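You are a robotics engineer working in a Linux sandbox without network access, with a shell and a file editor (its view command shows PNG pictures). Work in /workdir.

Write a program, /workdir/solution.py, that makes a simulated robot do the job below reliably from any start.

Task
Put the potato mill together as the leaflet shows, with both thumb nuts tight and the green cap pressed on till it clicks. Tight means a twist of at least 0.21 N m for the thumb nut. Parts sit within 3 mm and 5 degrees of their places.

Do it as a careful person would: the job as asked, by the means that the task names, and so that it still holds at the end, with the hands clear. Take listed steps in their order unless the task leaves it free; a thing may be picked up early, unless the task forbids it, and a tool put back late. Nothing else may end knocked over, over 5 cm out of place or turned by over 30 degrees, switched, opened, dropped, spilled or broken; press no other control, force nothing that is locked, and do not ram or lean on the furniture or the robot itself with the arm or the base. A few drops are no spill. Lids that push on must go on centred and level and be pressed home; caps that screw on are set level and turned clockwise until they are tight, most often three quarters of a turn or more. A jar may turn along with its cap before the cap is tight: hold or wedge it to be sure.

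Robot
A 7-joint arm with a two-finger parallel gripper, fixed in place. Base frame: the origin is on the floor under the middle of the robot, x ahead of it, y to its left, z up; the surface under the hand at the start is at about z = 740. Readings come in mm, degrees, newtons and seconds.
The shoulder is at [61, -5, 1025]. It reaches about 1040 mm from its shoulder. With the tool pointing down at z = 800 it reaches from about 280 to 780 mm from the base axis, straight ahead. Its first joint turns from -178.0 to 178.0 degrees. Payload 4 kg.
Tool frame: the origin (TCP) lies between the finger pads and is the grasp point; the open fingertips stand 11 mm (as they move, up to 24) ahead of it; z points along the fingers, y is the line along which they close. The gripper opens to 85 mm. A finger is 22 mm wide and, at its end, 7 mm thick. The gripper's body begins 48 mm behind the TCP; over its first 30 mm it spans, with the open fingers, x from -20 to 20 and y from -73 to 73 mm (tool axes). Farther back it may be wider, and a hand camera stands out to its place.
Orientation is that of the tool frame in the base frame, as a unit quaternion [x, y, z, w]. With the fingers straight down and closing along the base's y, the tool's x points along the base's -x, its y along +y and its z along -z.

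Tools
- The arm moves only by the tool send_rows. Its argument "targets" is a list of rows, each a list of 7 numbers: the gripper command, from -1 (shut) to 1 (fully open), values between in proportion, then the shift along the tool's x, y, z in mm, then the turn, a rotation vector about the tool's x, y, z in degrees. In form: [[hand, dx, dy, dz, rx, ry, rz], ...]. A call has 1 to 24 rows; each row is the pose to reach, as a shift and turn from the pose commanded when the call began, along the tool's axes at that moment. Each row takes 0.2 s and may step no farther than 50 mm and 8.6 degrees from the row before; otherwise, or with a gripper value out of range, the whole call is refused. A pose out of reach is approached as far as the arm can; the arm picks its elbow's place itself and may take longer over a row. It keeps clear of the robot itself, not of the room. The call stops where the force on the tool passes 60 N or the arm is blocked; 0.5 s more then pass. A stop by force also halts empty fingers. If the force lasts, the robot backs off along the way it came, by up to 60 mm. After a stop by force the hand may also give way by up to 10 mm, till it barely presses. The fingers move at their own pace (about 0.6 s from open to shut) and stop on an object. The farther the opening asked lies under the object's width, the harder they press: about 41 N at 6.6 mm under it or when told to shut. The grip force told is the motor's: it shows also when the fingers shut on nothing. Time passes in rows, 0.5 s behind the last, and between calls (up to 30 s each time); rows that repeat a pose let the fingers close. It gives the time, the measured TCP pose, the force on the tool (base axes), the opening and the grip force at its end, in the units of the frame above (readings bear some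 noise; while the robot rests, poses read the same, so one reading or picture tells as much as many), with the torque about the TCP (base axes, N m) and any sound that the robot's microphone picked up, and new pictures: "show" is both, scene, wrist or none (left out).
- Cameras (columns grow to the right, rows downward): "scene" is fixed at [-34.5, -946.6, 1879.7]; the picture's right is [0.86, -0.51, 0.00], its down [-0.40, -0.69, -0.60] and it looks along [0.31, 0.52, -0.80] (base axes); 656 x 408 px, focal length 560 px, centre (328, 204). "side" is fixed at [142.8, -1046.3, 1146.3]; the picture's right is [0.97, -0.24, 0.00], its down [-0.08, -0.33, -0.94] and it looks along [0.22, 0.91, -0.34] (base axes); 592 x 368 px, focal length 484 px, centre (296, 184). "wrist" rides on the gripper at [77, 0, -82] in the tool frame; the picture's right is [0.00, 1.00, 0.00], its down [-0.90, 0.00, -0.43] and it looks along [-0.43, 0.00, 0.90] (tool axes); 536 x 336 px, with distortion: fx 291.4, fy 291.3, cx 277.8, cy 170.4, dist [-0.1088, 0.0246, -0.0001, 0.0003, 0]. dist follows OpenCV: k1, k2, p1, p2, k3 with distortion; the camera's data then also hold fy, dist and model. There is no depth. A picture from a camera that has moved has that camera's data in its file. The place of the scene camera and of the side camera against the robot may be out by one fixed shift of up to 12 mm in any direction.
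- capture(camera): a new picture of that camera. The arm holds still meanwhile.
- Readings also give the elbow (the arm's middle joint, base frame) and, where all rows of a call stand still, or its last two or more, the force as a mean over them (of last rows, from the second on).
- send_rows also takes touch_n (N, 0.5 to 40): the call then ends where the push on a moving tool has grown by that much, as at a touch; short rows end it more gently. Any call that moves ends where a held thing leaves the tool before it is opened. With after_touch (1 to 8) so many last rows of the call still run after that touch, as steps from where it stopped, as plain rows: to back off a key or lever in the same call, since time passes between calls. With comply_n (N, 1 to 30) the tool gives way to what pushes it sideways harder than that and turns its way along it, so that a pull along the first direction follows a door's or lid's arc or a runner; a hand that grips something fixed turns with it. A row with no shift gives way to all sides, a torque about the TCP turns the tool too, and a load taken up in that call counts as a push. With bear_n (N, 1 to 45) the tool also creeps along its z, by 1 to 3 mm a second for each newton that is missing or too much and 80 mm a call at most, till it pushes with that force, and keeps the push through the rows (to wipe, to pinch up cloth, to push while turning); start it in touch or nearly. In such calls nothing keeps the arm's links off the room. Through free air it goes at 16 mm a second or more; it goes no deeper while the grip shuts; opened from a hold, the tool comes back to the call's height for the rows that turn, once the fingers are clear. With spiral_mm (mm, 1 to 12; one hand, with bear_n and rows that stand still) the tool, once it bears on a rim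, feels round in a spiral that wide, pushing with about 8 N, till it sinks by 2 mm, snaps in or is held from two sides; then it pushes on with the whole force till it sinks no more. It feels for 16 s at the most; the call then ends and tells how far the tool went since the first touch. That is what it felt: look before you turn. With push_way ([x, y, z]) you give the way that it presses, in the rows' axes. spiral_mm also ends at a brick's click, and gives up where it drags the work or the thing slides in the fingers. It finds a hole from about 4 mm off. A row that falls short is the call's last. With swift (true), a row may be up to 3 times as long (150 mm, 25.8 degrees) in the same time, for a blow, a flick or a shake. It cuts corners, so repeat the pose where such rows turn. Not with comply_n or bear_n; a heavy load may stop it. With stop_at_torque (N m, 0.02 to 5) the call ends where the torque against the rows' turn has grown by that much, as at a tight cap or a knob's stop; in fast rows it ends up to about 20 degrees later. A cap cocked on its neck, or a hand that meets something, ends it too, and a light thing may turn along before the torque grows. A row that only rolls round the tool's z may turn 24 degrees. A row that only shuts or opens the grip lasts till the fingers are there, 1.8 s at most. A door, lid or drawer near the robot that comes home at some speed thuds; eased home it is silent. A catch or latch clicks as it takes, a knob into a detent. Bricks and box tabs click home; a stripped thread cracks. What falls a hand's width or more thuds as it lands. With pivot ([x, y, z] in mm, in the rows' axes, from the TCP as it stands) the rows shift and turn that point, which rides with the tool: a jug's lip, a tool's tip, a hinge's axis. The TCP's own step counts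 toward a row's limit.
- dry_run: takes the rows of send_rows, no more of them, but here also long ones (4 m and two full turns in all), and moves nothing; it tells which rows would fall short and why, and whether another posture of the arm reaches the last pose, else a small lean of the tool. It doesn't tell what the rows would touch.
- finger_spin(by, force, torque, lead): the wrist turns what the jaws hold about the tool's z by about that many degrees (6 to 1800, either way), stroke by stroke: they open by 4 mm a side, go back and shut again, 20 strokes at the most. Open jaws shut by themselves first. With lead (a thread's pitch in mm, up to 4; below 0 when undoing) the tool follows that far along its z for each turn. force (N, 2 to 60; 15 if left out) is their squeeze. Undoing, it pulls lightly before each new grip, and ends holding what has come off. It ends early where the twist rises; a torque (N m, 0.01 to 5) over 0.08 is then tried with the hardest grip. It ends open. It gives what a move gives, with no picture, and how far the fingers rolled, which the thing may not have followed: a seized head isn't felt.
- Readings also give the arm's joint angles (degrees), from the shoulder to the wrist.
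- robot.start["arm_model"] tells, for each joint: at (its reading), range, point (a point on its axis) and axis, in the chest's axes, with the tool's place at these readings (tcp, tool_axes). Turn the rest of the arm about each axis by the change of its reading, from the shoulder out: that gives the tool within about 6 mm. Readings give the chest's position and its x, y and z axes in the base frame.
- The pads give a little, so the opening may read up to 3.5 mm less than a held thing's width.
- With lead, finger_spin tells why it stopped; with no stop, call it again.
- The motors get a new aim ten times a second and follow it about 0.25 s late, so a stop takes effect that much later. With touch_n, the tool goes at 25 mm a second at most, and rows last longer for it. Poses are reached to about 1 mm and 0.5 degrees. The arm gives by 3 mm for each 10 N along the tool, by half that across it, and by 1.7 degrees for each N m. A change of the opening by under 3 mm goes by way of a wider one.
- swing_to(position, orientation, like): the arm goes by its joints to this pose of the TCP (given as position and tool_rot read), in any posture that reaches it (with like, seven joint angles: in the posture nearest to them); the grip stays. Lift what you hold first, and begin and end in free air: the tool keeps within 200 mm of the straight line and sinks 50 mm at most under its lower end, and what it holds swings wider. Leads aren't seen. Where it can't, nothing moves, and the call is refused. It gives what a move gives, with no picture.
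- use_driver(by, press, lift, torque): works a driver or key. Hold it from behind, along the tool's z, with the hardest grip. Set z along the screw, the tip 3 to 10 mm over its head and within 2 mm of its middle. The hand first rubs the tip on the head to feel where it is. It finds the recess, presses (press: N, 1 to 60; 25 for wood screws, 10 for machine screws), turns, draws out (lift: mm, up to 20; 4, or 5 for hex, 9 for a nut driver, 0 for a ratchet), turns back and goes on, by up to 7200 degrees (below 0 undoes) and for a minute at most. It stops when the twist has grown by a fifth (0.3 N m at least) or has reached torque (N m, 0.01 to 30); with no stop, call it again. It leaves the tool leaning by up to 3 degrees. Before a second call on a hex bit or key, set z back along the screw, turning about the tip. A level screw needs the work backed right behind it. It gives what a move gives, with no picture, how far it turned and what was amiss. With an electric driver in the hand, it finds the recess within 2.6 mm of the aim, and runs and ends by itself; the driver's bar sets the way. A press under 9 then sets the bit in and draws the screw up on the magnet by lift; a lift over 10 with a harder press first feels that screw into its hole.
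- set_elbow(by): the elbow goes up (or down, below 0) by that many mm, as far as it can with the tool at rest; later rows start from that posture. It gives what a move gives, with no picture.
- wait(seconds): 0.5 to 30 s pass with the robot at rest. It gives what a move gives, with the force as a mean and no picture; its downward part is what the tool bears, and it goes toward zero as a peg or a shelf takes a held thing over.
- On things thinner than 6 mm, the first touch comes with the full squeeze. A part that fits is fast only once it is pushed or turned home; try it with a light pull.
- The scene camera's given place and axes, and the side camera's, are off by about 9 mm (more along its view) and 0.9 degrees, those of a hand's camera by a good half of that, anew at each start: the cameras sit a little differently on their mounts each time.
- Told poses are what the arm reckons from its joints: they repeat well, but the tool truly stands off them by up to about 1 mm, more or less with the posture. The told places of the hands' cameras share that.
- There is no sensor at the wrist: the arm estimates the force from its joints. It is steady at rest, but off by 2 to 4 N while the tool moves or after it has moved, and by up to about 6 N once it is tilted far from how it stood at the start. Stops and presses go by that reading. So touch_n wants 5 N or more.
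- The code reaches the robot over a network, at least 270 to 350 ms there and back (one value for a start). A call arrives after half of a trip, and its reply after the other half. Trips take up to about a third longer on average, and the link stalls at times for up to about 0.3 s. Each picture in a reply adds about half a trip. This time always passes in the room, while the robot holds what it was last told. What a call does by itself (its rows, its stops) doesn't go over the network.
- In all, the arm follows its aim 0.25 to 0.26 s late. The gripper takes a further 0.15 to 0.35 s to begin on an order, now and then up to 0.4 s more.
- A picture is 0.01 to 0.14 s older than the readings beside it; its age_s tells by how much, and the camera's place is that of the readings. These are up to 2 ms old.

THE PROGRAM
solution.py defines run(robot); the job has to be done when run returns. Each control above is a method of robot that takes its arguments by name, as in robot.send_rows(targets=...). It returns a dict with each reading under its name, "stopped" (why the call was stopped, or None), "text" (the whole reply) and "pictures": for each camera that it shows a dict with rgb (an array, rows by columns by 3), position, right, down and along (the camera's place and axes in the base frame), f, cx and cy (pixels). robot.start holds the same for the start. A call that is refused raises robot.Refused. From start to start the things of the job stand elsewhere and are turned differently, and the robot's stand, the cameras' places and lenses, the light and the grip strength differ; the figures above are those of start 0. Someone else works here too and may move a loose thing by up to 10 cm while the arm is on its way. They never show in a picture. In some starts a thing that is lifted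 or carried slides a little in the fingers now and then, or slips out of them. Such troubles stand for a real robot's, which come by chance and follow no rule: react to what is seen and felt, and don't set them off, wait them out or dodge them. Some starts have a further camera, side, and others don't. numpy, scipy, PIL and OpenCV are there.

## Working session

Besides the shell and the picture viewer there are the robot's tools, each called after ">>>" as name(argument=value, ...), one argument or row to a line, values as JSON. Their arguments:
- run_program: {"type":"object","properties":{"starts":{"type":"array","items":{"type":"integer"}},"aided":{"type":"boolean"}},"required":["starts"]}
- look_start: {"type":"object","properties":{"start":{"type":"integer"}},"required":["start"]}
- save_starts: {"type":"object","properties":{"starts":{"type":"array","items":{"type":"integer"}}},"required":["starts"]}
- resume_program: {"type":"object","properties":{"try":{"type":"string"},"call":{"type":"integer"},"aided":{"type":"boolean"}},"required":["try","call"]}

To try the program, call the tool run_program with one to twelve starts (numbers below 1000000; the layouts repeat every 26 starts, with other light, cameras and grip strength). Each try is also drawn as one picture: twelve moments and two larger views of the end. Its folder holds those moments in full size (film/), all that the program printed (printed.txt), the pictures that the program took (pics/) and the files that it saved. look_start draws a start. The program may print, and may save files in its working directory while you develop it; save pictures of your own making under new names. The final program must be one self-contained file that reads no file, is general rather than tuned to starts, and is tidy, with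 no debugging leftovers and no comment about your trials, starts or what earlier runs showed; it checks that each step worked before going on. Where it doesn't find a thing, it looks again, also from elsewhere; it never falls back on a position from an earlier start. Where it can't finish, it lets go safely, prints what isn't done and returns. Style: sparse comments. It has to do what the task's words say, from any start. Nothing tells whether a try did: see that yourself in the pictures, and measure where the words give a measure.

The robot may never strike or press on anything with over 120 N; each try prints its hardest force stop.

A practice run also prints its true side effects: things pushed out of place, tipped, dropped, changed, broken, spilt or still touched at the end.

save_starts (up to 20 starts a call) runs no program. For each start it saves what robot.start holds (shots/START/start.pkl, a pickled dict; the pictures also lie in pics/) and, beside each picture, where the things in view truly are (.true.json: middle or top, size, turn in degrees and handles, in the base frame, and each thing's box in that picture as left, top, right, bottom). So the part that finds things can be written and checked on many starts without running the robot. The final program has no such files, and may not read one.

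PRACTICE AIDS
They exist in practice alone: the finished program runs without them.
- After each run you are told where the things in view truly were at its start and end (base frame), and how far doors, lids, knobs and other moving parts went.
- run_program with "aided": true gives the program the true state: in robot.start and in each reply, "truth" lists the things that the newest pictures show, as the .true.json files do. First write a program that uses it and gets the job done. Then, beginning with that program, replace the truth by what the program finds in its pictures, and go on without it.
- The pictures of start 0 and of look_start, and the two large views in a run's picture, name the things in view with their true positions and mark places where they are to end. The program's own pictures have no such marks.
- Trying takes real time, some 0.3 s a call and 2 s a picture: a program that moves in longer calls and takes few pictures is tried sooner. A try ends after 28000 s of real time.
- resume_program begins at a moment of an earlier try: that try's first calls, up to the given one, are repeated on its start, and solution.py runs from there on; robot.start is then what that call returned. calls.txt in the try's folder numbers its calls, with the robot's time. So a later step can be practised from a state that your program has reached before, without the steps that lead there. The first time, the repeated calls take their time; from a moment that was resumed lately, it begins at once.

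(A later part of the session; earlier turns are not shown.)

```bash
cd /workdir; cat src/e_arm.py src/f_find.py
```

```text
# ---------------------------------------------------------------- moving the arm

class Arm:
    def __init__(self, robot):
        self.robot, self.asked, self.mount, self.bias = robot, 85, np.eye(4), np.zeros(3)
        self.loaded, self.gripped, self.heard = False, 0, ""
        self.note(robot.start)

    def note(self, reply):
        """Takes in a reply's readings and returns why the call was stopped, if it was."""
        self.reply, self.q, self.width = reply, np.array(reply["joint angles"]), reply["gripper_width"]
        self.T = pose(reply["position"] + self.bias, Rotation.from_quat(reply["tool_rot"]).as_matrix())
        self.heard += "".join(line for line in reply["text"].splitlines() if line.startswith("heard"))
        if self.loaded and (self.width < max(1, self.gripped - 6) or "left the tool" in (reply["stopped"] or "")):
            self.loaded = False
            raise Failed("it slipped out of the fingers")
        return reply["stopped"]

    def send(self, path, origin=None, widths=None, **options):
        """Sends poses as rows. `origin` is the pose last commanded, where that is known."""
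        moves = inv(self.T if origin is None else origin) @ path
        rows = [np.r_[np.clip(width / 42.5 - 1, -1, 1), M[:3, 3], turn_of(M[:3, :3])].round(4).tolist()
                for M, width in zip(moves, widths or itertools.repeat(self.asked))]
        try:
            return self.note(self.robot.send_rows(targets=rows, show="none", **options))
        except self.robot.Refused as why:
            raise Failed(f"a move was refused: {why}")

    def move(self, T, step=35, spin=7.5, **options):
        """Goes straight to T, easing in at the end."""
        for _ in range(12):
            path = steps(self.T, T, step, spin)
            if len(path) < 24:
                return self.send(path[:-1] + [between(([self.T] + path)[-2], T, .7), T], **options)
            stopped = self.send(path[:22], **options)
            if stopped:
                return stopped
        return "it makes no headway"

    def set_fingers(self, width):
        self.asked, self.loaded = width, False
        self.send([self.T])

    def check(self, stopped, T):
        if stopped and norm(self.T[:3, 3] - T[:3, 3]) > 10:
            raise Failed(f"the arm was stopped: {stopped}")

    def swing(self, T):
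        q = posture(T)
        if q is None:
            raise Failed("a pose is out of reach")
        try:
            self.check(self.note(self.robot.swing_to(position=(T[:3, 3] - self.bias).tolist(), like=q.tolist(),
                                                     orientation=Rotation.from_matrix(T[:3, :3]).as_quat().tolist())), T)
        except self.robot.Refused:
            for P in [forward(j)[2] for j in np.linspace(self.q, q, 5)[1:-1]] + [T]:
                self.check(self.move(P), P)

    def travel(self, T, room, load=None):
        """Goes to T over the top of things, or straight if it is near and the way is clear."""
        def clear(a, b):
            return a is not None and all(room.gap(forward(q)[2], self.width, load) > 18
                                         for q in np.linspace(a, b, 25)[1:-1])

        over = None
        if len(steps(self.T, T, 35, 7.5)) > 4 or room.line_gap(self.T, T, self.width, load) < 8:
            for height in (125, 170, 205, 250, 295, 350):
                up, end = (room.aloft(P, self.width, load, TABLE + height) for P in (self.T, T))
                if posture(end) is None:
                    continue
                over = end
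                if clear(posture(up), posture(end)) or height > 290:
                    if up is not self.T and posture(up) is not None:
                        self.check(self.move(up, 25 if load else 35), up)
                    if clear(self.q, posture(end)):
                        break
            self.swing(T if over is None else over)
        if over is not T:
            self.check(self.move(T), T)

    def look(self):
        view = View(self.robot.capture(camera="wrist")["pictures"]["wrist"], self.mount)
        offset = (view.told @ inv(CAMERA))[:3, 3] - self.T[:3, 3]
        self.bias, self.T = self.bias + offset, shifted(self.T, offset)
        view.blockers = [(fingers(self.width), self.T)]
        return view

    def viewpoint(self, target, eye, twist, room):
        """A tool pose that aims the camera at the target from about `eye`, the last joint near `twist`."""
        def penalty(T):
            return np.inf if room.gap(T, self.width) < 25 or room.overhang(T) > 60 else 0

        options = []
        pulls = [(SHOULDER, pull) for pull in (0, 50, 100, 160, 230, -50, -100)]
        for towards, pull in pulls + [(room.middle, pull) for pull in (80, 160, 240)]:
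            at = eye + pull * unit((towards - eye) * [1, 1, 0])
            for roll in range(0, 360, 15):
                T = pose(at, align(Z, target - at) @ rz(roll)) @ inv(CAMERA)
                cost = strain(T) + abs(pull) / 12
                if cost < np.inf:
                    options.append((cost + abs(posture(T)[6] - twist) / 15, T))
        best = cheapest(options, 99, penalty)


# ---------------------------------------------------------------- finding things

def share(counts):
    return counts[1] / (counts[0] + 5)


def blurred(image, sigma):
    return cv2.GaussianBlur(np.float32(image), (0, 0), sigma)


def grown(mask, size):
    return cv2.dilate(np.float32(mask), np.ones((size, size)))


def edge_field(view):
    """Each pixel's edge direction as a double-angle vector, of length near 1 on a clear edge."""
    root = np.sqrt(view.rgb + 8)
    gx, gy = cv2.Sobel(root, -1, 1, 0), cv2.Sobel(root, -1, 0, 1)
    power = (gx * gx + gy * gy).sum(2)
    field = np.dstack([(gx * gx - gy * gy).sum(2), 2 * (gx * gy).sum(2)])
    return field / (power + 1.5 + 8 * np.median(power))[..., None]


def scan(shape, poses, fields, axes, span, step):
    """Slides each pose over a grid along the axes; returns (score, pose) where it best meets the edges."""
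    ticks = np.arange(-(span // step), span // step + 1) * step
    grid = np.array(list(itertools.product(ticks, repeat=len(axes))))
    found = []
    for T in poses:
        score = np.zeros(len(grid))
        for view, field in fields:
            P, n = view.outline(shape, T, spacing=np.clip(shape.radius / 10, 3, 8))
            P = apply(T, P)
            slopes = np.stack([(view.pixels(P + a) - view.pixels(P - a)).ravel() / 2 for a in axes])
            seen = view.sample(field, view.pixels(P) + (grid @ slopes).reshape(len(grid), -1, 2))
            score += seen[..., 0] @ (n[:, 0] ** 2 - n[:, 1] ** 2) + seen[..., 1] @ (2 * n.prod(1)) - .1 * len(P)
        found.append((score.max(), shifted(T, grid[score.argmax()] @ axes)))
    return sorted(found, key=lambda f: -f[0])


def footprint(thing, ground, margin):
    ij = ((thing.cloud() - ground[0, 0]) / 3).round().astype(int)[:, :2]
    ij = ij[((ij >= 0) & (ij < len(ground))).all(1)]
    mask = np.zeros(ground.shape[:2])
    mask[ij[:, 1], ij[:, 0]] = 1
    return grown(mask, margin) > 0


def clash(a, b):
    """Whether two things would be in one place. The sieve's holes look like the edges of any grey part."""
    if b.kind is LEAFLET:
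        x, y, z = apply(inv(b.T), a.cloud()).T
        return ((abs(x) < 210) & (y > .55 * z - 97)).any()
    if b.kind is SIEVE and a.kind.tint == "grey":
        return norm((a.middle() - b.middle())[:2]) < 48
    return norm(a.middle() - b.middle()) < 16


class Search:
    """Looks for things in a set of pictures, within `reach` of a place on the table."""

    def __init__(self, views, place, reach):
        self.views, self.place, self.reach = views, np.r_[place[:2], TABLE], reach
        logs = {v: np.log(blurred(v.rgb, .6) + 4) @ np.float32([[0, 1, 0], [1, -1, 1], [0, 0, -1]]) for v in views}
        lit = {v: np.median(c[c[..., 0] > np.percentile(c[..., 0], 65)], 0) for v, c in logs.items()}
        white = np.median(list(lit.values()), 0)
        self.colours = {v: np.moveaxis(c - [lit[v][0], *white[1:]], 2, 0) for v, c in logs.items()}
        self.edges, self.found = {v: edge_field(v) for v in views}, []

    def tinted(self, view, kind):
        return TINTS[kind.tint](*self.colours[view])

    def seeds(self, kind, things, deck=None):
        """Spots on the table or a deck where the views agree on a patch of the kind's colour, the likeliest first."""
        centre, reach = self.place, min(self.reach, 420) if kind is LEAFLET else self.reach
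        if deck:
            centre, reach = deck.middle() * [1, 1, 0] + (deck.cloud()[:, 2].min() + DECKS[deck.kind]) * Z, 180
        ticks = np.arange(-max(reach, 180), max(reach, 180), 3.)
        ground = centre + np.dstack([*np.meshgrid(ticks, ticks), np.zeros([len(ticks)] * 2)])
        total, weight = np.zeros((2, *ground.shape[:2]))
        for view in self.views:
            mask, sharp = self.tinted(view, kind), norm(self.edges[view], axis=2) > .5
            if kind is LEAFLET:
                mask = blurred(sharp, 12) > .25
            elif kind.tint == "grey":
                mask = mask * grown(sharp, 3)
            uv = view.pixels(ground + (120 if kind is LEAFLET else min(kind.height / 2, 15)) * Z)
            seen = view.inside(uv) * view.sample(view.clear(), uv)
            total += seen * np.sqrt(view.sample(blurred(mask, 1), uv))
            weight += seen
        agreed = (total / (weight + .5)) ** 2
        for t in things:
            if t.kind is LEAFLET:
                P = apply(inv(t.T), ground)
                agreed[(P[..., 1] > -95) & (abs(P[..., 0]) < 215) | (P[..., 1] > 70)] = 0
            elif t.kind.tint == kind.tint or t.shape.radius < 40 or kind is LEAFLET:
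                agreed[footprint(t, ground, 3)] = 0
        size = np.sqrt(np.ptp(kind.shape.cloud, axis=0)[:2].prod()) / 8
        blobs = blurred(agreed, size) - blurred(agreed, 2.5 * size)
        peaks = (blobs == ndimage.maximum_filter(blobs, int(3 * size))) & (blobs > .012)
        peaks &= (norm(ground - self.place, axis=2) < self.reach + 30) & (norm(ground[..., :2], axis=2) > 150)
        if deck:
            peaks &= footprint(deck, ground, 9)
        return ground[peaks][np.argsort(-blobs[peaks])]

    def best_views(self, P, things):
        others = [(t.shape, t.T) for t in things]
        around = P + 25 * np.array([X, -X, Y, -Y, Z])
        shown = {v: v.shows(around, others).mean() ** 2 / norm(v.T[:3, 3] - P) for v in self.views}
        return sorted((v for v in self.views if shown[v]), key=shown.get)[-4:]

    def judge(self, thing, views, things):
        """Edge points in view, and those of them that lie on an edge of the thing's colour."""
        counts = np.zeros(2)
        for view in views:
            P, n, uv, w = view.match(thing.shape, thing.T, 2, thing.neighbours(things))
            near = abs(((view.pixels(apply(thing.T, P)) - uv) * n).sum(1)) < 1.1
            counts += len(P), view.sample(grown(self.tinted(view, thing.kind), 7), uv) @ (near & (w > 0))
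        return counts

    def fields(self, kind, spot, blur, things):
        """The best views of a spot, each with its edges of the kind's colour blurred by so many mm."""
        return [(v, blurred(self.edges[v] * grown(self.tinted(v, kind), 7)[..., None],
                            blur * v.f[0] / norm(v.T[:3, 3] - spot))) for v in self.best_views(spot + 15 * Z, things)]

    def candidate(self, kind, seed, things):
        radius, plane = kind.shape.radius, np.array([X, Y])
        step = np.clip(radius / 20, 2, 6)
        fields, found = self.fields(kind, seed, .7 * step, things), [(-np.inf, 0, Thing(kind, pose()))]
        for tilt in kind.rests if fields else ():
            poses = [kind.lying(seed, tilt, yaw) for yaw in kind.yaws(tilt, 100 * step / radius)]
            poses = [T for T in poses if kind is not LEAFLET or T[:3, 1] @ seed > 0]
            T = scan(kind.shape, poses, fields, plane, 12 + .6 * radius, step)[0][1]
            for fine in (3, 1.5) if radius > 110 else ():
                fields = self.fields(kind, T[:3, 3], .7 * fine, things) or fields
                poses = [T @ pose(R=rz(a * fine / 2.5 + flip)) for a in range(-6, 7) for flip in (0, 180)[:1 + (kind is STAND)]]
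                T = scan(kind.shape, poses, fields, plane, 10 * fine, fine)[0][1]
            found.append(self.settle(Thing(kind, T), [f[0] for f in fields], things))
        return max(found, key=lambda f: f[0])

    def askew(self, guess, things):
        """Like `candidate`, for a part near a guess that may have come to rest against other things."""
        kind, T, middle = guess.kind, guess.T, pose(guess.shape.middle)
        fine = np.clip(kind.shape.radius / 25, 1.3, 2.5)
        for most, swing, step in ((3.2, 13, 1.8 * fine), (1.5, 10, 1.4 * fine), (1.5, 5, fine)):
            fields = self.fields(kind, (T @ middle)[:3, 3], .7 * step, things)
            if len(fields) < 2:
                return -np.inf, 0, guess
            turns = [v for v in itertools.product(range(-3, 4), range(-3, 4), [0] if kind.turns is ROUND else [-1, 0, 1])
                     if norm(v[:2]) < most]
            poses = [T @ middle @ pose(R=turn(swing * np.array(v))) @ inv(middle) for v in turns]
            T = scan(kind.shape, poses, fields, np.eye(3), 5 * step, step)[0][1]
        views, leeway = [f[0] for f in fields], [3, 3, 3, 4, 4, 4]
        found = [self.settle(Thing(kind, T), views, things, leeway)]
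        if kind in (CAP, NUT):
            over = found[0][2].T @ middle @ pose(R=rx(180)) @ inv(middle)
            found += [self.settle(Thing(kind, shifted(over, h * over[:3, 2])), views, things, leeway) for h in (-3, 0, 3)]
        evidence, support, thing = max(found, key=lambda f: f[0])
        return .85 * evidence if thing.cloud()[:, 2].min() > TABLE - 1.6 * fine else -np.inf, support - .06, thing

    def perched(self, kind, seat, rise, things):
        """Like `candidate`, for a part that has dropped on to what it goes on, at any turn and height."""
        poses = [shifted(seat @ pose(R=rz(a)), h * Z) for a in kind.yaws(0, 4) for h in np.arange(2, rise + 6, 9)]
        fields = self.fields(kind, seat[:3, 3] + rise * Z, 1.5, things)
        if len(fields) < 2:
            return -np.inf, 0, None
        thing = Thing(kind, scan(kind.shape, poses, fields, Z[None], 4.5, 1.5)[0][1])
        level = self.settle(thing, [f[0] for f in fields], things, [2, 2, 2, 2, 2, 3])
        return max(level, self.askew(Thing(kind, shifted(seat, 4 * Z)), things), key=lambda f: f[0])

    def settle(self, thing, views, things, leeway=None):
        """Fits a thing to the views; returns the evidence for it, the share of its edges found, and the thing."""
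        others = thing.neighbours(things)
        thing.T = fit(thing.shape, thing.T, views, leeway or thing.leeway(5), (4, 2.5, 1.5), others)
        counts = self.judge(thing, views, things)
        if thing.kind.grips and len(views) > 1 and .4 < share(counts) < .7:
            slanted = Thing(thing.kind, fit(thing.shape, thing.T, views, [3, 3, 2, 4, 4, 4], (4, 2.5, 1.5), others))
            better = self.judge(slanted, views, things)
            if share(better) > max(share(counts) + .15, .72):
                thing.T, counts = slanted.T, better
        favour = 1.12 if thing.kind is NUT and thing.T[2, 2] < -.9 else 1  # On its head it shows an upright nut's edges too.
        return favour * (counts[1] - .45 * counts[0]) / max(len(views), 2), share(counts), thing

    def holds(self, thing, things):
        """Whether a thing is still about where it was, as far as the views tell. Its pose is made exact."""
        views = self.best_views(thing.middle() + 10 * Z, [t for t in things if t is not thing and not t.placed])
        if len(views) < 2:
            return True
        _, support, fitted = self.settle(Thing(thing.kind, thing.T), views, things=[t for t in things if t is not thing])
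        if support > .6:
            thing.T = fitted.T
        return support > .45

    def find(self, wanted, things, least, fallen=False, guess=None):
        """Adds to `things` those of the wanted kinds that show with at least that much evidence.

        A guess from other pictures is more readily believed."""
        decks = [t for t in things if t.kind in DECKS and t.upright()
                 and norm((t.middle() - self.place)[:2]) < self.reach + t.shape.radius]
        seeds = [(kind, self.seeds(kind, things, deck)) for kind in dict.fromkeys(wanted)
                 for deck in [None] + [d for d in decks if kind.shape.radius < 70 and d.kind.tint != kind.tint]]
        views = guess and self.best_views(guess.middle() + 10 * Z, things)
        found = [self.settle(Thing(guess.kind, guess.T), views, things), self.askew(guess, things)] if views else []
        for rank in range(10):
            fresh = [self.candidate(kind, spots[rank], things) for kind, spots in seeds if rank < len(spots)]
            found += fresh + [self.askew(f[2], things) for f in fresh if fallen and rank < 4 and .25 < f[1] < .8]
            missing, chosen = list(wanted), []
            for evidence, support, thing in sorted(found, key=lambda f: -f[0]):
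                apart = not any(clash(thing, t) for t in things + [c[1] for c in chosen])
                expected = not thing.kind.grips or guess and norm(guess.middle() - thing.middle()) < 15
                floor = .5 if expected else .6 - min(.07, evidence / 500)
                if thing.kind in missing and evidence > least and support > floor and apart:
                    missing.remove(thing.kind)
                    chosen.append((support, thing))
            if not missing and rank >= len(wanted) - 1 and min(c[0] for c in chosen) > .8 - .025 * rank:
                break
        self.found += found
        things += [c[1] for c in chosen]
        return missing

    def leads(self, kind, things):
        """Where a kind came closest to being found."""
        leads = []
        for evidence, _, thing in sorted(self.found, key=lambda f: -f[0]):
            if thing.kind is kind and evidence > 1 and not any(clash(thing, t) for t in things + leads):
                leads.append(thing)
        return leads
```

```bash
cd /workdir; sed -n 1,330p src/g_job.py
```

```text
# ---------------------------------------------------------------- knowing the table

# Kinds in the order in which they are looked for, the plainest first.
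WAVES = [[BASE], [LEAFLET], [STAND], [BRIDGE], [SIEVE], [HOPPER], [BOWL], [CAP], [NUT, NUT, COLLAR], [CREAM, CREAM],
         [BLACK, BLACK], [CRANK], [SPINDLE]]

# Camera stops round a place: bearing from straight out, distance of the aim and of the eye, height, last joint.
OVERHEAD = [(0, 0, 0, 470, 0), (180, 80, 130, 470, 0), (90, 200, 80, 470, -90), (270, 200, 80, 470, 90)]
RING = [(45, 320, 190, 430, 0), (90, 320, 190, 430, -90), (135, 320, 190, 430, -90), (180, 150, 90, 430, -100),
        (225, 320, 190, 430, 0), (270, 320, 190, 430, 90), (315, 320, 190, 430, 90), (0, 100, 60, 430, 100)]
OUTER = [(300, 450, 240, 420, 0), (250, 450, 260, 420, 0), (200, 350, 230, 420, 90), (160, 350, 230, 420, -90),
         (110, 450, 260, 420, 0), (60, 450, 240, 420, 0)]
CLOSE = [(100, 0, 140, 350, -60), (180, 0, 100, 370, 0), (260, 0, 140, 350, 60)]


class Table:
    """Where the things are, and the looking that it takes to know."""

    def __init__(self, arm):
        self.arm, self.things, self.followed = arm, [], []
        self.outline, self.surface = TRUNK, None  # Round what is known to be free of walls, and to be table.

    def room(self, thing=None, things=None):
        return Room(things or self.things, self.outline, thing)

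    def one(self, kind):
        return next(t for t in self.things if t.kind is kind)

    def loose(self, kind):
        return [t for t in self.things if t.kind is kind and not t.placed]

    def missing(self, waves=WAVES):
        counts = collections.Counter(k for wave in waves for k in wave)
        return list((counts - collections.Counter(t.kind for t in self.things)).elements())

    def tour(self, place, stops):
        place = np.r_[place[:2], TABLE]
        for side, aim, eye, height, twist in stops:
            way, room = rz(bearing(place - SHOULDER) + side) @ X, self.room()
            T = self.arm.viewpoint(place + aim * way, place + eye * way + height * Z, twist, room)
            if T is not None:
                self.arm.travel(T, room)
                yield self.arm.look()

    def identify(self, search, least, waves=WAVES, fallen=False, guess=None):
        for wave in waves:
            if self.missing([wave]):
                n = len(self.things)  # DEV
                search.find(self.missing([wave]), self.things, least, fallen, guess)
                for t in self.things[n:]: log('found', t.kind.name, np.array([f[:2] for f in search.found if f[2] is t][0]), error(self, t))  # DEV
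        self.outline = hull(np.vstack([self.outline] + [t.cloud() for t in self.things]))

    def survey(self):
        """Finds the base, then everything round it, and calibrates the hand camera on what it sees."""
        arm, scene = self.arm, self.arm.robot.start["pictures"]["scene"]
        aim = scene["position"] + np.array(scene["along"]) * (TABLE - scene["position"][2]) / scene["along"][2]
        arm.move(shifted(arm.T, max(0, TABLE + 330 - arm.T[2, 3]) * Z))
        arm.set_fingers(0)
        for view in self.tour(aim, OVERHEAD):
            if not Search([view], aim, 420).find([BASE], self.things, 10):
                break
        else:
            raise Failed("the base was not found")
        base = self.one(BASE)
        self.outline = np.vstack([TRUNK] + [base.middle() + 270 * S[:3, 0] for S in ROUND])
        views = [view, *self.tour(base.middle(), RING)]
        arm.mount = calibrate(views, [base], arm.mount, (12, 8, 5, 3, 2))
        self.identify(Search(views, base.middle(), 620), 10)
        level = [t for t in self.things if t.kind is not LEAFLET and t.T[2, 2] > .9995]
        arm.mount = calibrate(views, level, arm.mount, (3, 2, 1.5, 1.2))
        log('mount', arm.mount[:3, 3], turn_of(arm.mount[:3, :3]), [k.name for k in self.missing()]); np.save('mount.npy', arm.mount)  # DEV
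        if self.missing():
            search = Search(views + list(self.tour(base.middle(), OUTER)), base.middle(), 660)
            self.identify(search, 5)
            for kind in self.missing(WAVES[3:]):
                self.follow(kind, search)
        self.surface = hull(np.vstack([t.cloud() for t in self.things if t.kind is not LEAFLET]))

    def move_mill(self, T):
        """Takes T for the base's pose; what is mounted goes along."""
        change = T @ np.linalg.inv(self.one(BASE).T)
        for t in self.things:
            if t.placed or t.kind is BASE:
                t.T = change @ t.T

    def review(self, place, stops, reach):
        """Takes new pictures round a place and brings the things there up to date. Returns their Search."""
        self.arm.set_fingers(0)
        search, base = Search(list(self.tour(place, stops)), place, reach), self.one(BASE)
        rest = [t for t in self.things if t is not base and not t.placed]
        before = base.T
        if not search.holds(base, self.things) and not search.find([BASE], rest, 5):
            base.T = min((rest[-1].T @ S for S in HALVES), key=lambda T: norm((T - before)[:3, :3]))
        now, base.T = base.T, before
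        self.move_mill(now)
        log('base now', (now - before)[:3, 3], error(self, base))  # DEV
        self.things = [t for t in self.things if t.placed or not t.kind.grips or search.holds(t, self.things)]
        return search

    def seek(self, kind, search=None):
        """Looks for a lost part in the pictures at hand, then in new ones of the whole table."""
        for stops in (None, RING, OUTER + RING[::2]):
            if stops:
                search = self.review(self.one(BASE).middle(), stops, 660)
            known = list(self.things)
            if search:
                self.identify(search, 7, WAVES[3:], fallen=True)
            for thing in [t for t in self.things if t not in known]:
                self.inspect(thing)
            if search:
                self.follow(kind, search)
            if kind not in self.missing():
                return

    def follow(self, kind, search):
        """Has a close look at the likeliest of the places where a missing part was half made out."""
        for lead in search.leads(kind, self.things)[:2]:
            if kind in self.missing() and all(norm(lead.middle() - p) > 30 for p in self.followed):
                log('lead', kind.name, lead.middle(), error(self, lead))  # DEV
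                self.followed.append(lead.middle())
                self.inspect(lead)

    def inspect(self, thing):
        """Finds a part anew in close pictures, taken from the side that the mill leaves open."""
        place = thing.middle()
        away = bearing(place - self.one(BASE).middle()) - bearing(place - SHOULDER)
        self.things = [t for t in self.things if t is not thing]
        search = self.review(place, [(away + a, 0, 150, 320, 0) for a in (-75, 0, 75)] + OVERHEAD[:1], 70)
        self.identify(search, 7, [wave for wave in WAVES if thing.kind in wave], True, thing)

    def refit(self, thing, views, leeway, reaches=(6, 4, 2.5, 1.5, 1.2), T=None, frame=np.eye(3)):
        """A thing's pose as the views show it, and how many of its edge points show and match."""
        others = thing.neighbours(self.things)
        T = fit(thing.shape, thing.T if T is None else T, views, leeway, reaches, others, frame)
        return T, sum(v.support(thing.shape, T, others) for v in views)


# ---------------------------------------------------------------- the job

class Step:
    """A part's seat on the base. It goes on over `mate`, may be let go up to `slide` above the seat,
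    and stays `proud` of it until it is driven home."""

    def __init__(self, kind, x, z, mate=BASE, slide=0, proud=0):
        self.kind, self.seat, self.mate, self.slide, self.proud = kind, pose([x, 0, z]), mate, slide, proud
        self.thing, self.done = None, False


def leaflet_steps():
    return [Step(BLACK, POST, 18, slide=48), Step(BLACK, -POST, 18, slide=48), Step(BOWL, 0, 18), Step(HOPPER, 0, 78),
            Step(SIEVE, 0, 82), Step(SPINDLE, 0, 85, SIEVE), Step(CREAM, POST, 86), Step(CREAM, -POST, 86),
            Step(COLLAR, 0, 113.3, SPINDLE), Step(BRIDGE, 0, 138), Step(NUT, POST, 150, proud=6.7),
            Step(NUT, -POST, 150, proud=6.7), Step(CRANK, 0, 154.5, SPINDLE), Step(CAP, 0, 168.5, CRANK, proud=2.5)]


# Degrees that run a nut down, and twists (N m): one that shows it to be tight, and one beyond which it is not driven.
RUN_DOWN, TIGHT, FIRM = 2250, .24, .48


class Job(Table):
    def __init__(self, robot):
        super().__init__(Arm(robot))
        self.steps, self.plan, self.held, self.tried = leaflet_steps(), None, None, []

    def goals(self, step):
        seat = self.one(BASE).T @ step.seat
        if step.mate is not BASE:
            mate = self.one(step.mate).T
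            seat[:2, 3] = apply(mate, (seat[2, 3] - mate[2, 3]) * Z)[:2]
            if step.kind is CRANK:
                seat[:3, :3] = rz(bearing(mate[:3, 0]))
        return [seat @ S for S in (HALVES if step.kind is CRANK else step.kind.turns)]

    def entry(self, step):
        """How far over its seat a part first meets what it goes on."""
        if step.kind in (BOWL, SIEVE):
            return 8
        mate = self.one(SPINDLE if step.kind in (BRIDGE, CAP) else step.mate)
        return mate.T[2, 3] + mate.kind.height - self.one(BASE).T[2, 3] - step.seat[2, 3]

    def hover(self, step):
        """How far over its seat a part is held for a look."""
        return max(self.entry(step), BASE.height - 30 * (step.mate is SIEVE) - step.seat[2, 3]) + 22

    def route(self, step, thing, room, shunned, spots, depth):
        """The cost of getting a part to its seat with up to `depth` stops on the table, and the moves for it."""
        plan = plan_transfer(thing, self.goals(step), self.hover(step), room, step.slide, shunned)
        best = (plan.cost + 25 * (thing.kind in (SPINDLE, CRANK) and not thing.upright()), [plan]) if plan else (np.inf, [])
        for spot in spots if depth and best[0] > 22 else ():
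            for first in plan_setting_down(thing, spot, room, shunned):
                if first.cost + 8 < best[0]:
                    cost, rest = self.route(step, Thing(step.kind, first.goal), room, shunned, [spot], depth - 1)
                    best = min(best, (first.cost + cost + 8, [first] + rest), key=lambda b: b[0])
            if best[0] < 45:
                break
        return best

    def choose(self, step, shunned):
        """The moves that bring the handiest part of a step's kind to its seat; none if there is no way."""
        rooms = {t: self.room(t) for t in self.loose(step.kind)}
        for depth in range(4):
            routes = [self.route(step, t, room, shunned, depth and room.free_spots(step.kind, self.surface), depth)
                      for t, room in rooms.items()]
            cost, moves = min(routes, key=lambda b: b[0])
            if cost < (np.inf if depth else 22):
                return moves
        return []

    def plan_aside(self, thing, planned=()):
        """The best move that takes a part to a free spot, clear also of the planned things."""
        spots = self.room(thing, [*self.things, *planned]).free_spots(thing.kind, self.surface)
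        plans = [p for spot in spots for p in plan_setting_down(thing, spot, self.room(thing))]
        return min(plans, key=lambda p: p.cost, default=None)

    def plan_clearing(self, step):
        """A move that takes a part away before the growing mill walls it in, if one is needed."""
        base, index = self.one(BASE), self.steps.index(step)
        mill = [Thing(s.kind, base.T @ s.seat) for s in self.steps[:index]]
        later = [t for t in self.things if t.kind in [s.kind for s in self.steps[index:]] or not t.kind.grips]
        for thing in self.loose(step.kind):
            if norm((thing.middle() - base.middle())[:2]) < 250 and thing.upright():
                cost = hemmed(thing, self.room(thing, later + mill))
                plan = cost > 24 and self.plan_aside(thing, mill)
                if plan and plan.cost < cost - 10:
                    return plan

    def plan_freeing(self, kind, shunned):
        """A move that takes away a neighbour, if all parts of a kind are hemmed in and that helps."""
        cost, thing = min(((hemmed(t, self.room(t), shunned), t) for t in self.loose(kind)), key=lambda c: c[0])
        others = [t for t in self.things if t.kind.grips and not t.placed and t is not thing]
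        for other in sorted(others, key=lambda t: norm(t.cloud() - thing.middle(), axis=1).min())[:3 * (cost > 32)]:
            if hemmed(thing, self.room(thing, [t for t in self.things if t is not other])) < min(cost - 15, 45):
                plan = self.plan_aside(other)
                if plan and plan.cost < cost - 15:
                    return plan

    def pick(self):
        arm, thing, grip = self.arm, self.plan.thing, self.plan.grip
        thing.T = self.plan.start
        arm.set_fingers(grip.open)
        back = backed(thing.T @ grip.T, standoff(thing.T @ grip.T))
        arm.travel(back, self.room())
        seen, counts = self.refit(thing, [arm.look()], thing.leeway(4))
        moved = norm(apply(seen, grip.at) - apply(thing.T, grip.at))
        log('pick', thing.kind.name, 'lean', grip.lean, 'cost', self.plan.cost, 'support', share(counts), 'moved', moved, error(self, Thing(thing.kind, seen)))  # DEV
        if share(counts) < .45 or moved > 7:
            raise Failed("it is not where it was")
        thing.T, T = seen, seen @ grip.T
        if arm.move(backed(T, 28), 5, touch_n=14) or arm.move(T, 4, touch_n=9) and norm((arm.T - T)[:3, 3]) > 2:
            arm.move(back, 16)
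            raise Failed("the fingers met something")
        arm.set_fingers(0)
        log('width', arm.width, grip.width)  # DEV
        if arm.width < 1.5 or not -5 < arm.width - grip.width < 4:
            self.let_go()
            raise Failed("the grip missed it")
        self.held = inv(arm.T) @ thing.T
        self.held[1, 3] -= apply(self.held, grip.at)[1]
        arm.loaded, arm.gripped = True, arm.width
        low = thing.cloud()[:, 2].min()
        top = max(t.cloud()[:, 2].max() for t in self.things if t.placed or t.kind is BASE)
        arm.move(shifted(arm.T, max(35, (low > TABLE + 60) * (top + 12 - low)) * Z), 9)

    def let_go(self):
        self.arm.set_fingers(self.plan.grip.open)
        back = backed(self.arm.T, standoff(self.arm.T) or 32)
        self.arm.move(backed(self.arm.T, 20), 8)
        self.arm.move(back, 16)

    def check_grip(self, view):
        """Finds where the part sits in the fingers now; returns the share of its edges that show there."""
        thing, tool = self.plan.thing, self.arm.T
        thing.T, across = tool @ self.held, tool[:3, 1]
        ahead, pivot = unit(np.cross(Z, across)), apply(thing.T, self.plan.grip.at)
        down, sag = np.cross(ahead, across), 1 if thing.kind in (BOWL, HOPPER) else .3
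        frame, leeway = np.c_[ahead, across, down], [.3 * sag + .15, .7, .4, sag, .25, sag]
        field, doubt = [(view, blurred(edge_field(view), 2))], .004 if thing.kind is SPINDLE else .02
        fits = [self.refit(thing, [view], leeway, frame=frame)]

        def best():
            return max(fits, key=lambda f: share(f[1]) + .08 * (f is fits[0] and sag < 1)
                       - doubt * abs(turn_of(f[0][:3, :3] @ thing.T[:3, :3].T) @ across))

        def consider(poses, span=0):
            if span:
                poses = [T for _, T in scan(thing.shape, poses, field, np.array([down, .15 * ahead]), span, 1)[:2]]
            fits.extend(self.refit(thing, [view], leeway, (3, 2, 1.2), T, frame) for T in poses)

        if share(fits[0][1]) < .85:
            tilted = [swung(thing.T, pivot, a * across) for a in range(-24, 25, 3)]
            consider([shifted(T, 6 * down) for T in tilted], 10)
            consider([shifted(thing.T, d * down) for d in range(2, 15, 2)])
            if thing.kind is SPINDLE:
                consider(tilted[4:13])
            if thing.kind is BRIDGE:
                consider([thing.T @ pose(R=rz(a)) for a in np.arange(-15, 16, 1.5)], 6)
            if thing.kind in (BOWL, HOPPER):
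                consider([swung(T, pivot, a * ahead) for T in tilted for a in (-3, -1.5, 1.5, 3)], 5)
                for T in (thing.T, best()[0]):
                    consider([swung(T, pivot, a * ahead + b * across) for a in range(-3, 4) for b in range(-2, 3)], 3)
        if thing.kind is HOPPER:
            consider([best()[0] @ pose(R=rz(a)) for a in np.arange(-9, 10, .75)], 1)
        T, counts = best()
        log('in hand', share(fits[0][1]), share(counts), 'shift', (inv(tool) @ T - self.held)[:3, 3], 'turn', turn_of((inv(tool) @ T @ inv(self.held))[:3, :3]), error(self, Thing(thing.kind, T)))  # DEV
        if share(counts) > .3:
            thing.T, self.held = T, inv(tool) @ T
        return share(counts)

    def carry(self, T):
        thing = self.plan.thing
        self.arm.travel(T, self.room(thing), Thing(thing.kind, self.held))

    def lay(self, goal):
        """Sets the held part down on the table."""
        arm = self.arm
        self.carry(shifted(goal @ inv(self.held), 35 * Z))
        self.check_grip(arm.look())
        T = goal @ inv(self.held)
        if not arm.move(shifted(T, 8 * Z), 5, touch_n=10):
            arm.move(shifted(T, -Z), 1.5, touch_n=8)
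        self.plan.thing.T = goal
        self.let_go()

    def locate(self, mate, views):
        """Like `refit`, for a part of the mill that something is about to go on."""
        leeway = {BASE: [2, 2, .7, .15, .15, 1], SIEVE: [1, 1, 0, 0, 0, 0], SPINDLE: [1, 1, 0, .7, .7, 4],
                  CRANK: [1, 1, .1, 2, 2, 3]}[mate.kind]
        fits = [self.refit(mate, views, leeway)]
```

```bash
cd /workdir; sed -n 331,640p src/g_job.py
```

```text
        if mate.kind is CRANK:
            level = pose(mate.T[:3, 3], rz(bearing(mate.T[:3, 0])))
            poses = [level @ pose(R=rz(yaw) @ ry(sag)) for yaw in range(-6, 7, 2) for sag in (0, 2, 4)]
            ranked = scan(mate.shape, poses, [(v, blurred(edge_field(v), 1.5)) for v in views], np.array([X, Y]), 4, .5)
            fits += [self.refit(mate, views, leeway, (2.5, 1.5, 1.2), T) for _, T in ranked[:3]]
        return max(fits, key=lambda f: share(f[1]))

    def aim(self, step, goal, views):
        """Takes a picture of the held part over its place; returns the goal, made exact."""
        views.append(self.arm.look())
        if self.check_grip(views[-1]) <= .3:
            raise Failed("it does not show in the fingers")
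        mate, thing = self.one(step.mate), self.plan.thing
        views[-1].blockers.append((thing.shape, thing.T))
        T, counts = self.locate(mate, views)
        log('mate', counts, (T - mate.T)[:3, 3], turn_of(T[:3, :3] @ mate.T[:3, :3].T), error(self, Thing(mate.kind, T)))  # DEV
        if counts[0] > 60 and share(counts) < .45:
            raise Failed("its place is not where it was")
        if counts[0] > 25 and step.mate is BASE:
            self.move_mill(T)
        elif counts[0] > 25:
            mate.T = T
        goal = min(self.goals(step), key=lambda G: norm(G - goal))
        release = shifted(goal @ inv(self.held), self.plan.release * Z)
        if posture(release) is None or self.room(thing).gap(release, self.arm.width) < -1:
            raise Failed("it has slid too far in the fingers")
        return goal

    def lower(self, T, rise, end):
        """Feels the part on from `rise` to `end` over the tool pose T."""
        self.arm.move(shifted(T, (rise + 4) * Z), 4)
        stages = [(rise - 7, 1.6, 10), (end + 6, 5, 18), (end, 2, 12)] if rise > end + 10 else [(end, 1.4, 9)]
        for height, step, touch in stages:
            if self.arm.T[2, 3] - T[2, 3] > height + 1 and self.arm.move(shifted(T, height * Z), step, touch_n=touch):
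                break

    def put(self, step):
        arm, goal, views = self.arm, self.plan.goal, []
        rise, hover = self.entry(step), self.hover(step)
        over = shifted(goal @ inv(self.held), hover * Z)
        ahead = unit(over[:3, 0] * [1, 1, 0])
        asides = [-22 * ahead] if step.kind.shape.radius < 40 else [30 * over[:3, 1]] * (step.kind is CRANK)
        self.carry(next((P for P in (shifted(over, d) for d in asides) if posture(P) is not None), over))
        goal = self.aim(step, goal, views)
        if rise + 30 < hover or step.kind is CRANK:
            arm.move(shifted(goal @ inv(self.held), hover * Z), 12)
        end, slack = max(self.plan.release, step.proud), {CAP: 1.8, NUT: 2.7}.get(step.kind, np.clip(rise / 2.5, 3.2, 4.5))
        one_hole = step.kind not in (HOPPER, BRIDGE) and not self.plan.release
        for nudge, feel in ((0, False), (0, True), (1.3, True), (-1.3, True)):
            arm.move(shifted(goal @ inv(self.held), (rise + 12) * Z), 12)
            goal = self.aim(step, goal, views)
            tried = nudged(goal, np.r_[nudge * ahead, 0, 0, 2 * nudge * (step.kind is CRANK)])
            tried = shifted(tried, astray(step))  # DEV
            T = tried @ inv(self.held)
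            self.lower(T, rise, end)
            log('down left', arm.T[2, 3] - T[2, 3] - end, 'rise', rise, (arm.T - T)[:2, 3], arm.reply['force'])  # DEV
            if feel and one_hole and arm.T[2, 3] - T[2, 3] > end + slack:
                self.press(9, spiral_mm=4)
                log('felt', arm.T[2, 3] - T[2, 3] - end, (arm.T - T)[:2, 3], arm.reply['force'])  # DEV
            if arm.T[2, 3] - T[2, 3] < end + slack:
                break
            arm.move(shifted(arm.T, (goal[2, 3] + rise + 12 - (arm.T @ self.held)[2, 3]) * Z), 6)
        else:
            arm.move(shifted(arm.T, (hover - rise - 12) * Z), 12)
            raise Failed("it does not go on")
        thing = self.plan.thing
        thing.T = shifted(goal, np.r_[(arm.T - T)[:2, 3] / 2, step.proud])
        self.let_go()
        if step.kind is CAP:
            self.click(thing)
        elif not self.shows_seated(thing):
            raise Failed("it does not show in its place")
        thing.placed, step.thing = True, thing

    @staticmethod
    def play(thing, rise=0):
        """The leeway of a part in its seat."""
        tilt = 2 * (thing.kind is CRANK)
        return [1, 1, rise, tilt, tilt, 2 * (thing.kind.turns is not ROUND)]

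    def shows_seated(self, thing):
        T, counts = self.refit(thing, [self.arm.look()], self.play(thing), (4.5, 3, 2, 1.2))
        log('placed', share(counts), (T - thing.T)[:3, 3], error(self, Thing(thing.kind, T)))  # DEV
        if share(counts) < .5 or norm((T - thing.T)[:3, 3]) > 3.5:
            return False
        if thing.kind in (SIEVE, SPINDLE):
            thing.T = T
        return True

    def recover(self, step, baffled):
        """After trouble: puts back what is held, and finds out where the part and the mill are now.

        `step` is given if the part was on its way to its seat, where it may have ended up after all.
        """
        arm, thing = self.arm, self.plan.thing
        spot = thing.middle() if self.held is None else arm.T[:3, 3]
        if arm.loaded:
            try:
                self.lay(self.plan.start)
                self.review(spot, CLOSE, 260)
                return
            except Failed:
                if arm.loaded:
                    raise
                spot = arm.T[:3, 3]
        off = np.full(3, np.inf) if step is None or self.held is None else (arm.T @ self.held - self.plan.goal)[:3, 3]
        if norm(off[:2]) < 15:
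            arm.set_fingers(self.plan.grip.open)
            arm.move(shifted(arm.T, max(0, self.hover(step) - off[2]) * Z), 8)
        self.things = [t for t in self.things if t is not thing]
        search = self.review(spot, CLOSE, 260)
        near = norm(off[:2])
        if near < 80 and self.find_on_mill(step, thing, search, .6 if near < 6 else .74):
            return
        self.seek(thing.kind, None if baffled else search)
        if near < 80 and thing.kind in self.missing():
            self.find_on_mill(step, thing, search, .6)

    def find_on_mill(self, step, thing, search, least):
        """Looks for a part in its seat, where that share of its edges has to show, then on the way down to it."""
        goal = min(self.goals(step), key=lambda G: norm(G - self.plan.goal))
        thing.T = seat = shifted(goal, step.proud * Z)
        views = [v for v in search.views if v.inside(v.pixels(thing.middle()))]
        if not views:
            return False
        thing.T = self.refit(thing, views, self.play(thing, 1), (2.5, 1.5, 1.2))[0]
        log('seated?', (thing.T - seat)[:3, 3], share(search.judge(thing, views, self.things)))  # DEV
        if share(search.judge(thing, views, self.things)) > least and norm((thing.T - seat)[:3, 3]) < 3:
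            thing.placed, step.thing = True, thing
        else:
            evidence, support, thing = search.perched(step.kind, goal, self.entry(step), self.things)
            log('perched?', evidence, support, thing and error(self, thing))  # DEV
            if evidence < 10 or support < .72 - min(.07, evidence / 1000):
                return False
        self.things.append(thing)
        return True

    def mount(self, step):
        shunned, doubted = [], False
        for _ in range(12):
            if not self.loose(step.kind):
                self.seek(step.kind)
            if not self.loose(step.kind):
                raise Failed("it was not found")
            freeing = self.plan_freeing(step.kind, shunned)
            moves = [freeing] if freeing else self.choose(step, shunned)
            if not moves and doubted:
                raise Failed("no grip was found for it")
            if not moves:
                shunned, doubted = [], True
                for thing in self.loose(step.kind):
                    self.inspect(thing)
                continue
            log('plan', [(m.thing.kind.name, round(m.grip.lean), round(m.cost)) for m in moves], moves[0].release)  # DEV
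            self.attempt(moves[0], shunned, step if len(moves) == 1 and not freeing else None)
            if step.thing:
                return
        raise Failed("it would not go into its place")

    def attempt(self, plan, shunned, step=None):
        """Carries out a move, to the step's seat if one is given and else to the table."""
        self.plan, self.held = plan, None
        try:
            self.pick()
            if step:
                self.put(step)
            else:
                self.lay(plan.goal)
        except Failed as why:
            print(f"{plan.thing.kind.name}: {why}")
            log('TROUBLE', why)  # DEV
            if self.held is None or self.arm.loaded and plan.grip in self.tried:
                shunned.append(plan.start @ plan.grip.T)
            self.tried.append(plan.grip)
            self.recover(step, self.held is None and len(shunned) > 2)

    def clear_site(self):
        for step in self.steps[2:]:
            for _ in range(3):
                plan = self.plan_clearing(step)
                if plan is None:
                    break
                log('clearing', step.kind.name, plan.cost, plan.goal[:3, 3])  # DEV
                self.attempt(plan, [])

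    def press(self, force, **options):
        self.arm.send([self.arm.T] * 8, bear_n=force, push_way=(-self.arm.T[2, :3]).tolist(), **options)

    def clicked(self):
        return max(map(self.arm.heard.rfind, ("snap", "click"))) > self.arm.heard.rfind("pop")

    def click(self, cap):
        """Presses the cap with the shut fingertips unless it has clicked already."""
        arm = self.arm
        for force in (20, 30, 44):
            if self.clicked():
                return
            tips = [cap.T @ S @ Grip(CAP.height * Z, 0, 0, lean).T for S in ROUND for lean in LEANS[:3]]
            T = min(tips, key=lambda T: strain(T) + 10 * (1 + T[2, 2]) ** .5)
            arm.set_fingers(0)
            arm.travel(shifted(T, 25 * Z), self.room())
            if arm.move(shifted(T, -13 * Z), 2.5, touch_n=8):
                self.press(force)
            arm.move(shifted(arm.T, 60 * Z), 10)
        if not self.clicked():
            raise Failed("it did not click")

    def rewind(self, grip, path):
        self.arm.set_fingers(grip.open)
        self.arm.send(path[min(range(len(path)), key=lambda i: norm((path[i] - self.arm.T)[:3, :3]))::-1])

    def wind(self, grip, path, degrees):
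        """Runs a nut down by strokes along the path, in a soft grip that slips once it is home."""
        for _ in range(int(degrees / norm(turn_of(path[0][:3, :3].T @ path[-1][:3, :3]))) + 1):
            if self.arm.send(path + path[::-1], path[0], [grip.width - 3] * len(path) + [grip.open] * len(path)):
                self.rewind(grip, path)

    def wrench(self, grip, path, torque):
        """One slow stroke in the hardest grip; returns whether the nut took that torque."""
        self.arm.set_fingers(0)
        rows = [T for A, B in zip(path, path[1:]) for T in steps(A, B, 20, 4.1)]
        stopped = self.arm.send(rows[:22], path[0], stop_at_torque=torque)
        log('wrench', torque, (stopped or '')[:30], self.arm.reply['wrist_torque'][2], self.arm.reply['gripper_force'])  # DEV
        self.rewind(grip, path)
        return "torque" in (stopped or "")

    def snug(self, grip, path):
        """Tightens a nut that is home. A weak grip slips before FIRM, yet each of its strokes gains a little."""
        taken = 0
        for _ in range(16):
            taken += self.wrench(grip, path, FIRM)
            if taken == 6:
                return True
        return sum(self.wrench(grip, path, TIGHT) for _ in range(4)) >= 2

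    def drive(self, grip, path, degrees):
        """Comes down on a nut, runs it home and tightens it; returns whether it took the torque."""
        arm, middle = self.arm, 0 if grip.lean else max(0, len(path) - 6) // 2
        if arm.move(shifted(path[0], 5 * Z), 5, touch_n=10):
            return False
        arm.move(path[0], 2, touch_n=10)
        self.wind(grip, path, degrees)
        arm.send(path[:middle + 1], path[0])
        return self.snug(grip, path[middle:])

    def tighten(self, step):
        arm, nut = self.arm, step.thing
        nut.T = self.goals(step)[0]
        grip, path = plan_stroke(nut, self.room(nut))
        log('stroke', grip.lean, len(path), posture(path[0]), posture(path[-1]))  # DEV
        for degrees in (RUN_DOWN, 700, RUN_DOWN, 700):
            arm.set_fingers(grip.open)
            arm.travel(backed(path[0], 45), self.room())
            try:
                tight = self.drive(grip, path, degrees)
            except Failed as why:
                print(f"{NUT.name}: {why}")
                log('TROUBLE', why)  # DEV
                tight = False
                arm.set_fingers(grip.open)
            arm.move(backed(arm.T, 60), 12)
            if self.shows_seated(nut) and tight:
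                return
        raise Failed("it is not tight on the bridge")

    def perform(self, step):
        log('=====', step.kind.name, self.arm.robot.n, dump(self))  # DEV
        self.arm.heard = ""
        self.mount(step)
        if step.kind is NUT:
            self.tighten(step)
        if step.kind is CAP:
            self.click(step.thing)
        step.done = True

    def withdraw(self):
        """Sets down what is still held, and takes the hand up and away."""
        arm = self.arm
        if arm.loaded:
            try:
                self.lay(self.plan.start)
            except Failed:
                if arm.loaded:
                    arm.move(shifted(arm.T, (TABLE - arm.T[2, 3]) * Z), 5, touch_n=8)
                    self.let_go()
        elif arm.width > arm.asked + 1:
            arm.set_fingers(arm.width + 10)
        arm.move(shifted(arm.T, max(0, TABLE + 310 - arm.T[2, 3]) * Z), 20)


def run(robot):
    job = Job(robot)
    try:
        job.survey()
        job.clear_site()
        for step in job.steps:
            job.perform(step)
        print("The mill is put together: both nuts are tight and the cap has clicked.")
    except Exception as why:
        left = [step.kind.name for step in job.steps if not step.done]
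        print(f"Stopped at the {left[0]}: {why}. Not done: {', '.join(left)}.")
    try:
        job.withdraw()
    except Failed as why:
        print(f"The hand could not be taken clear: {why}")
```

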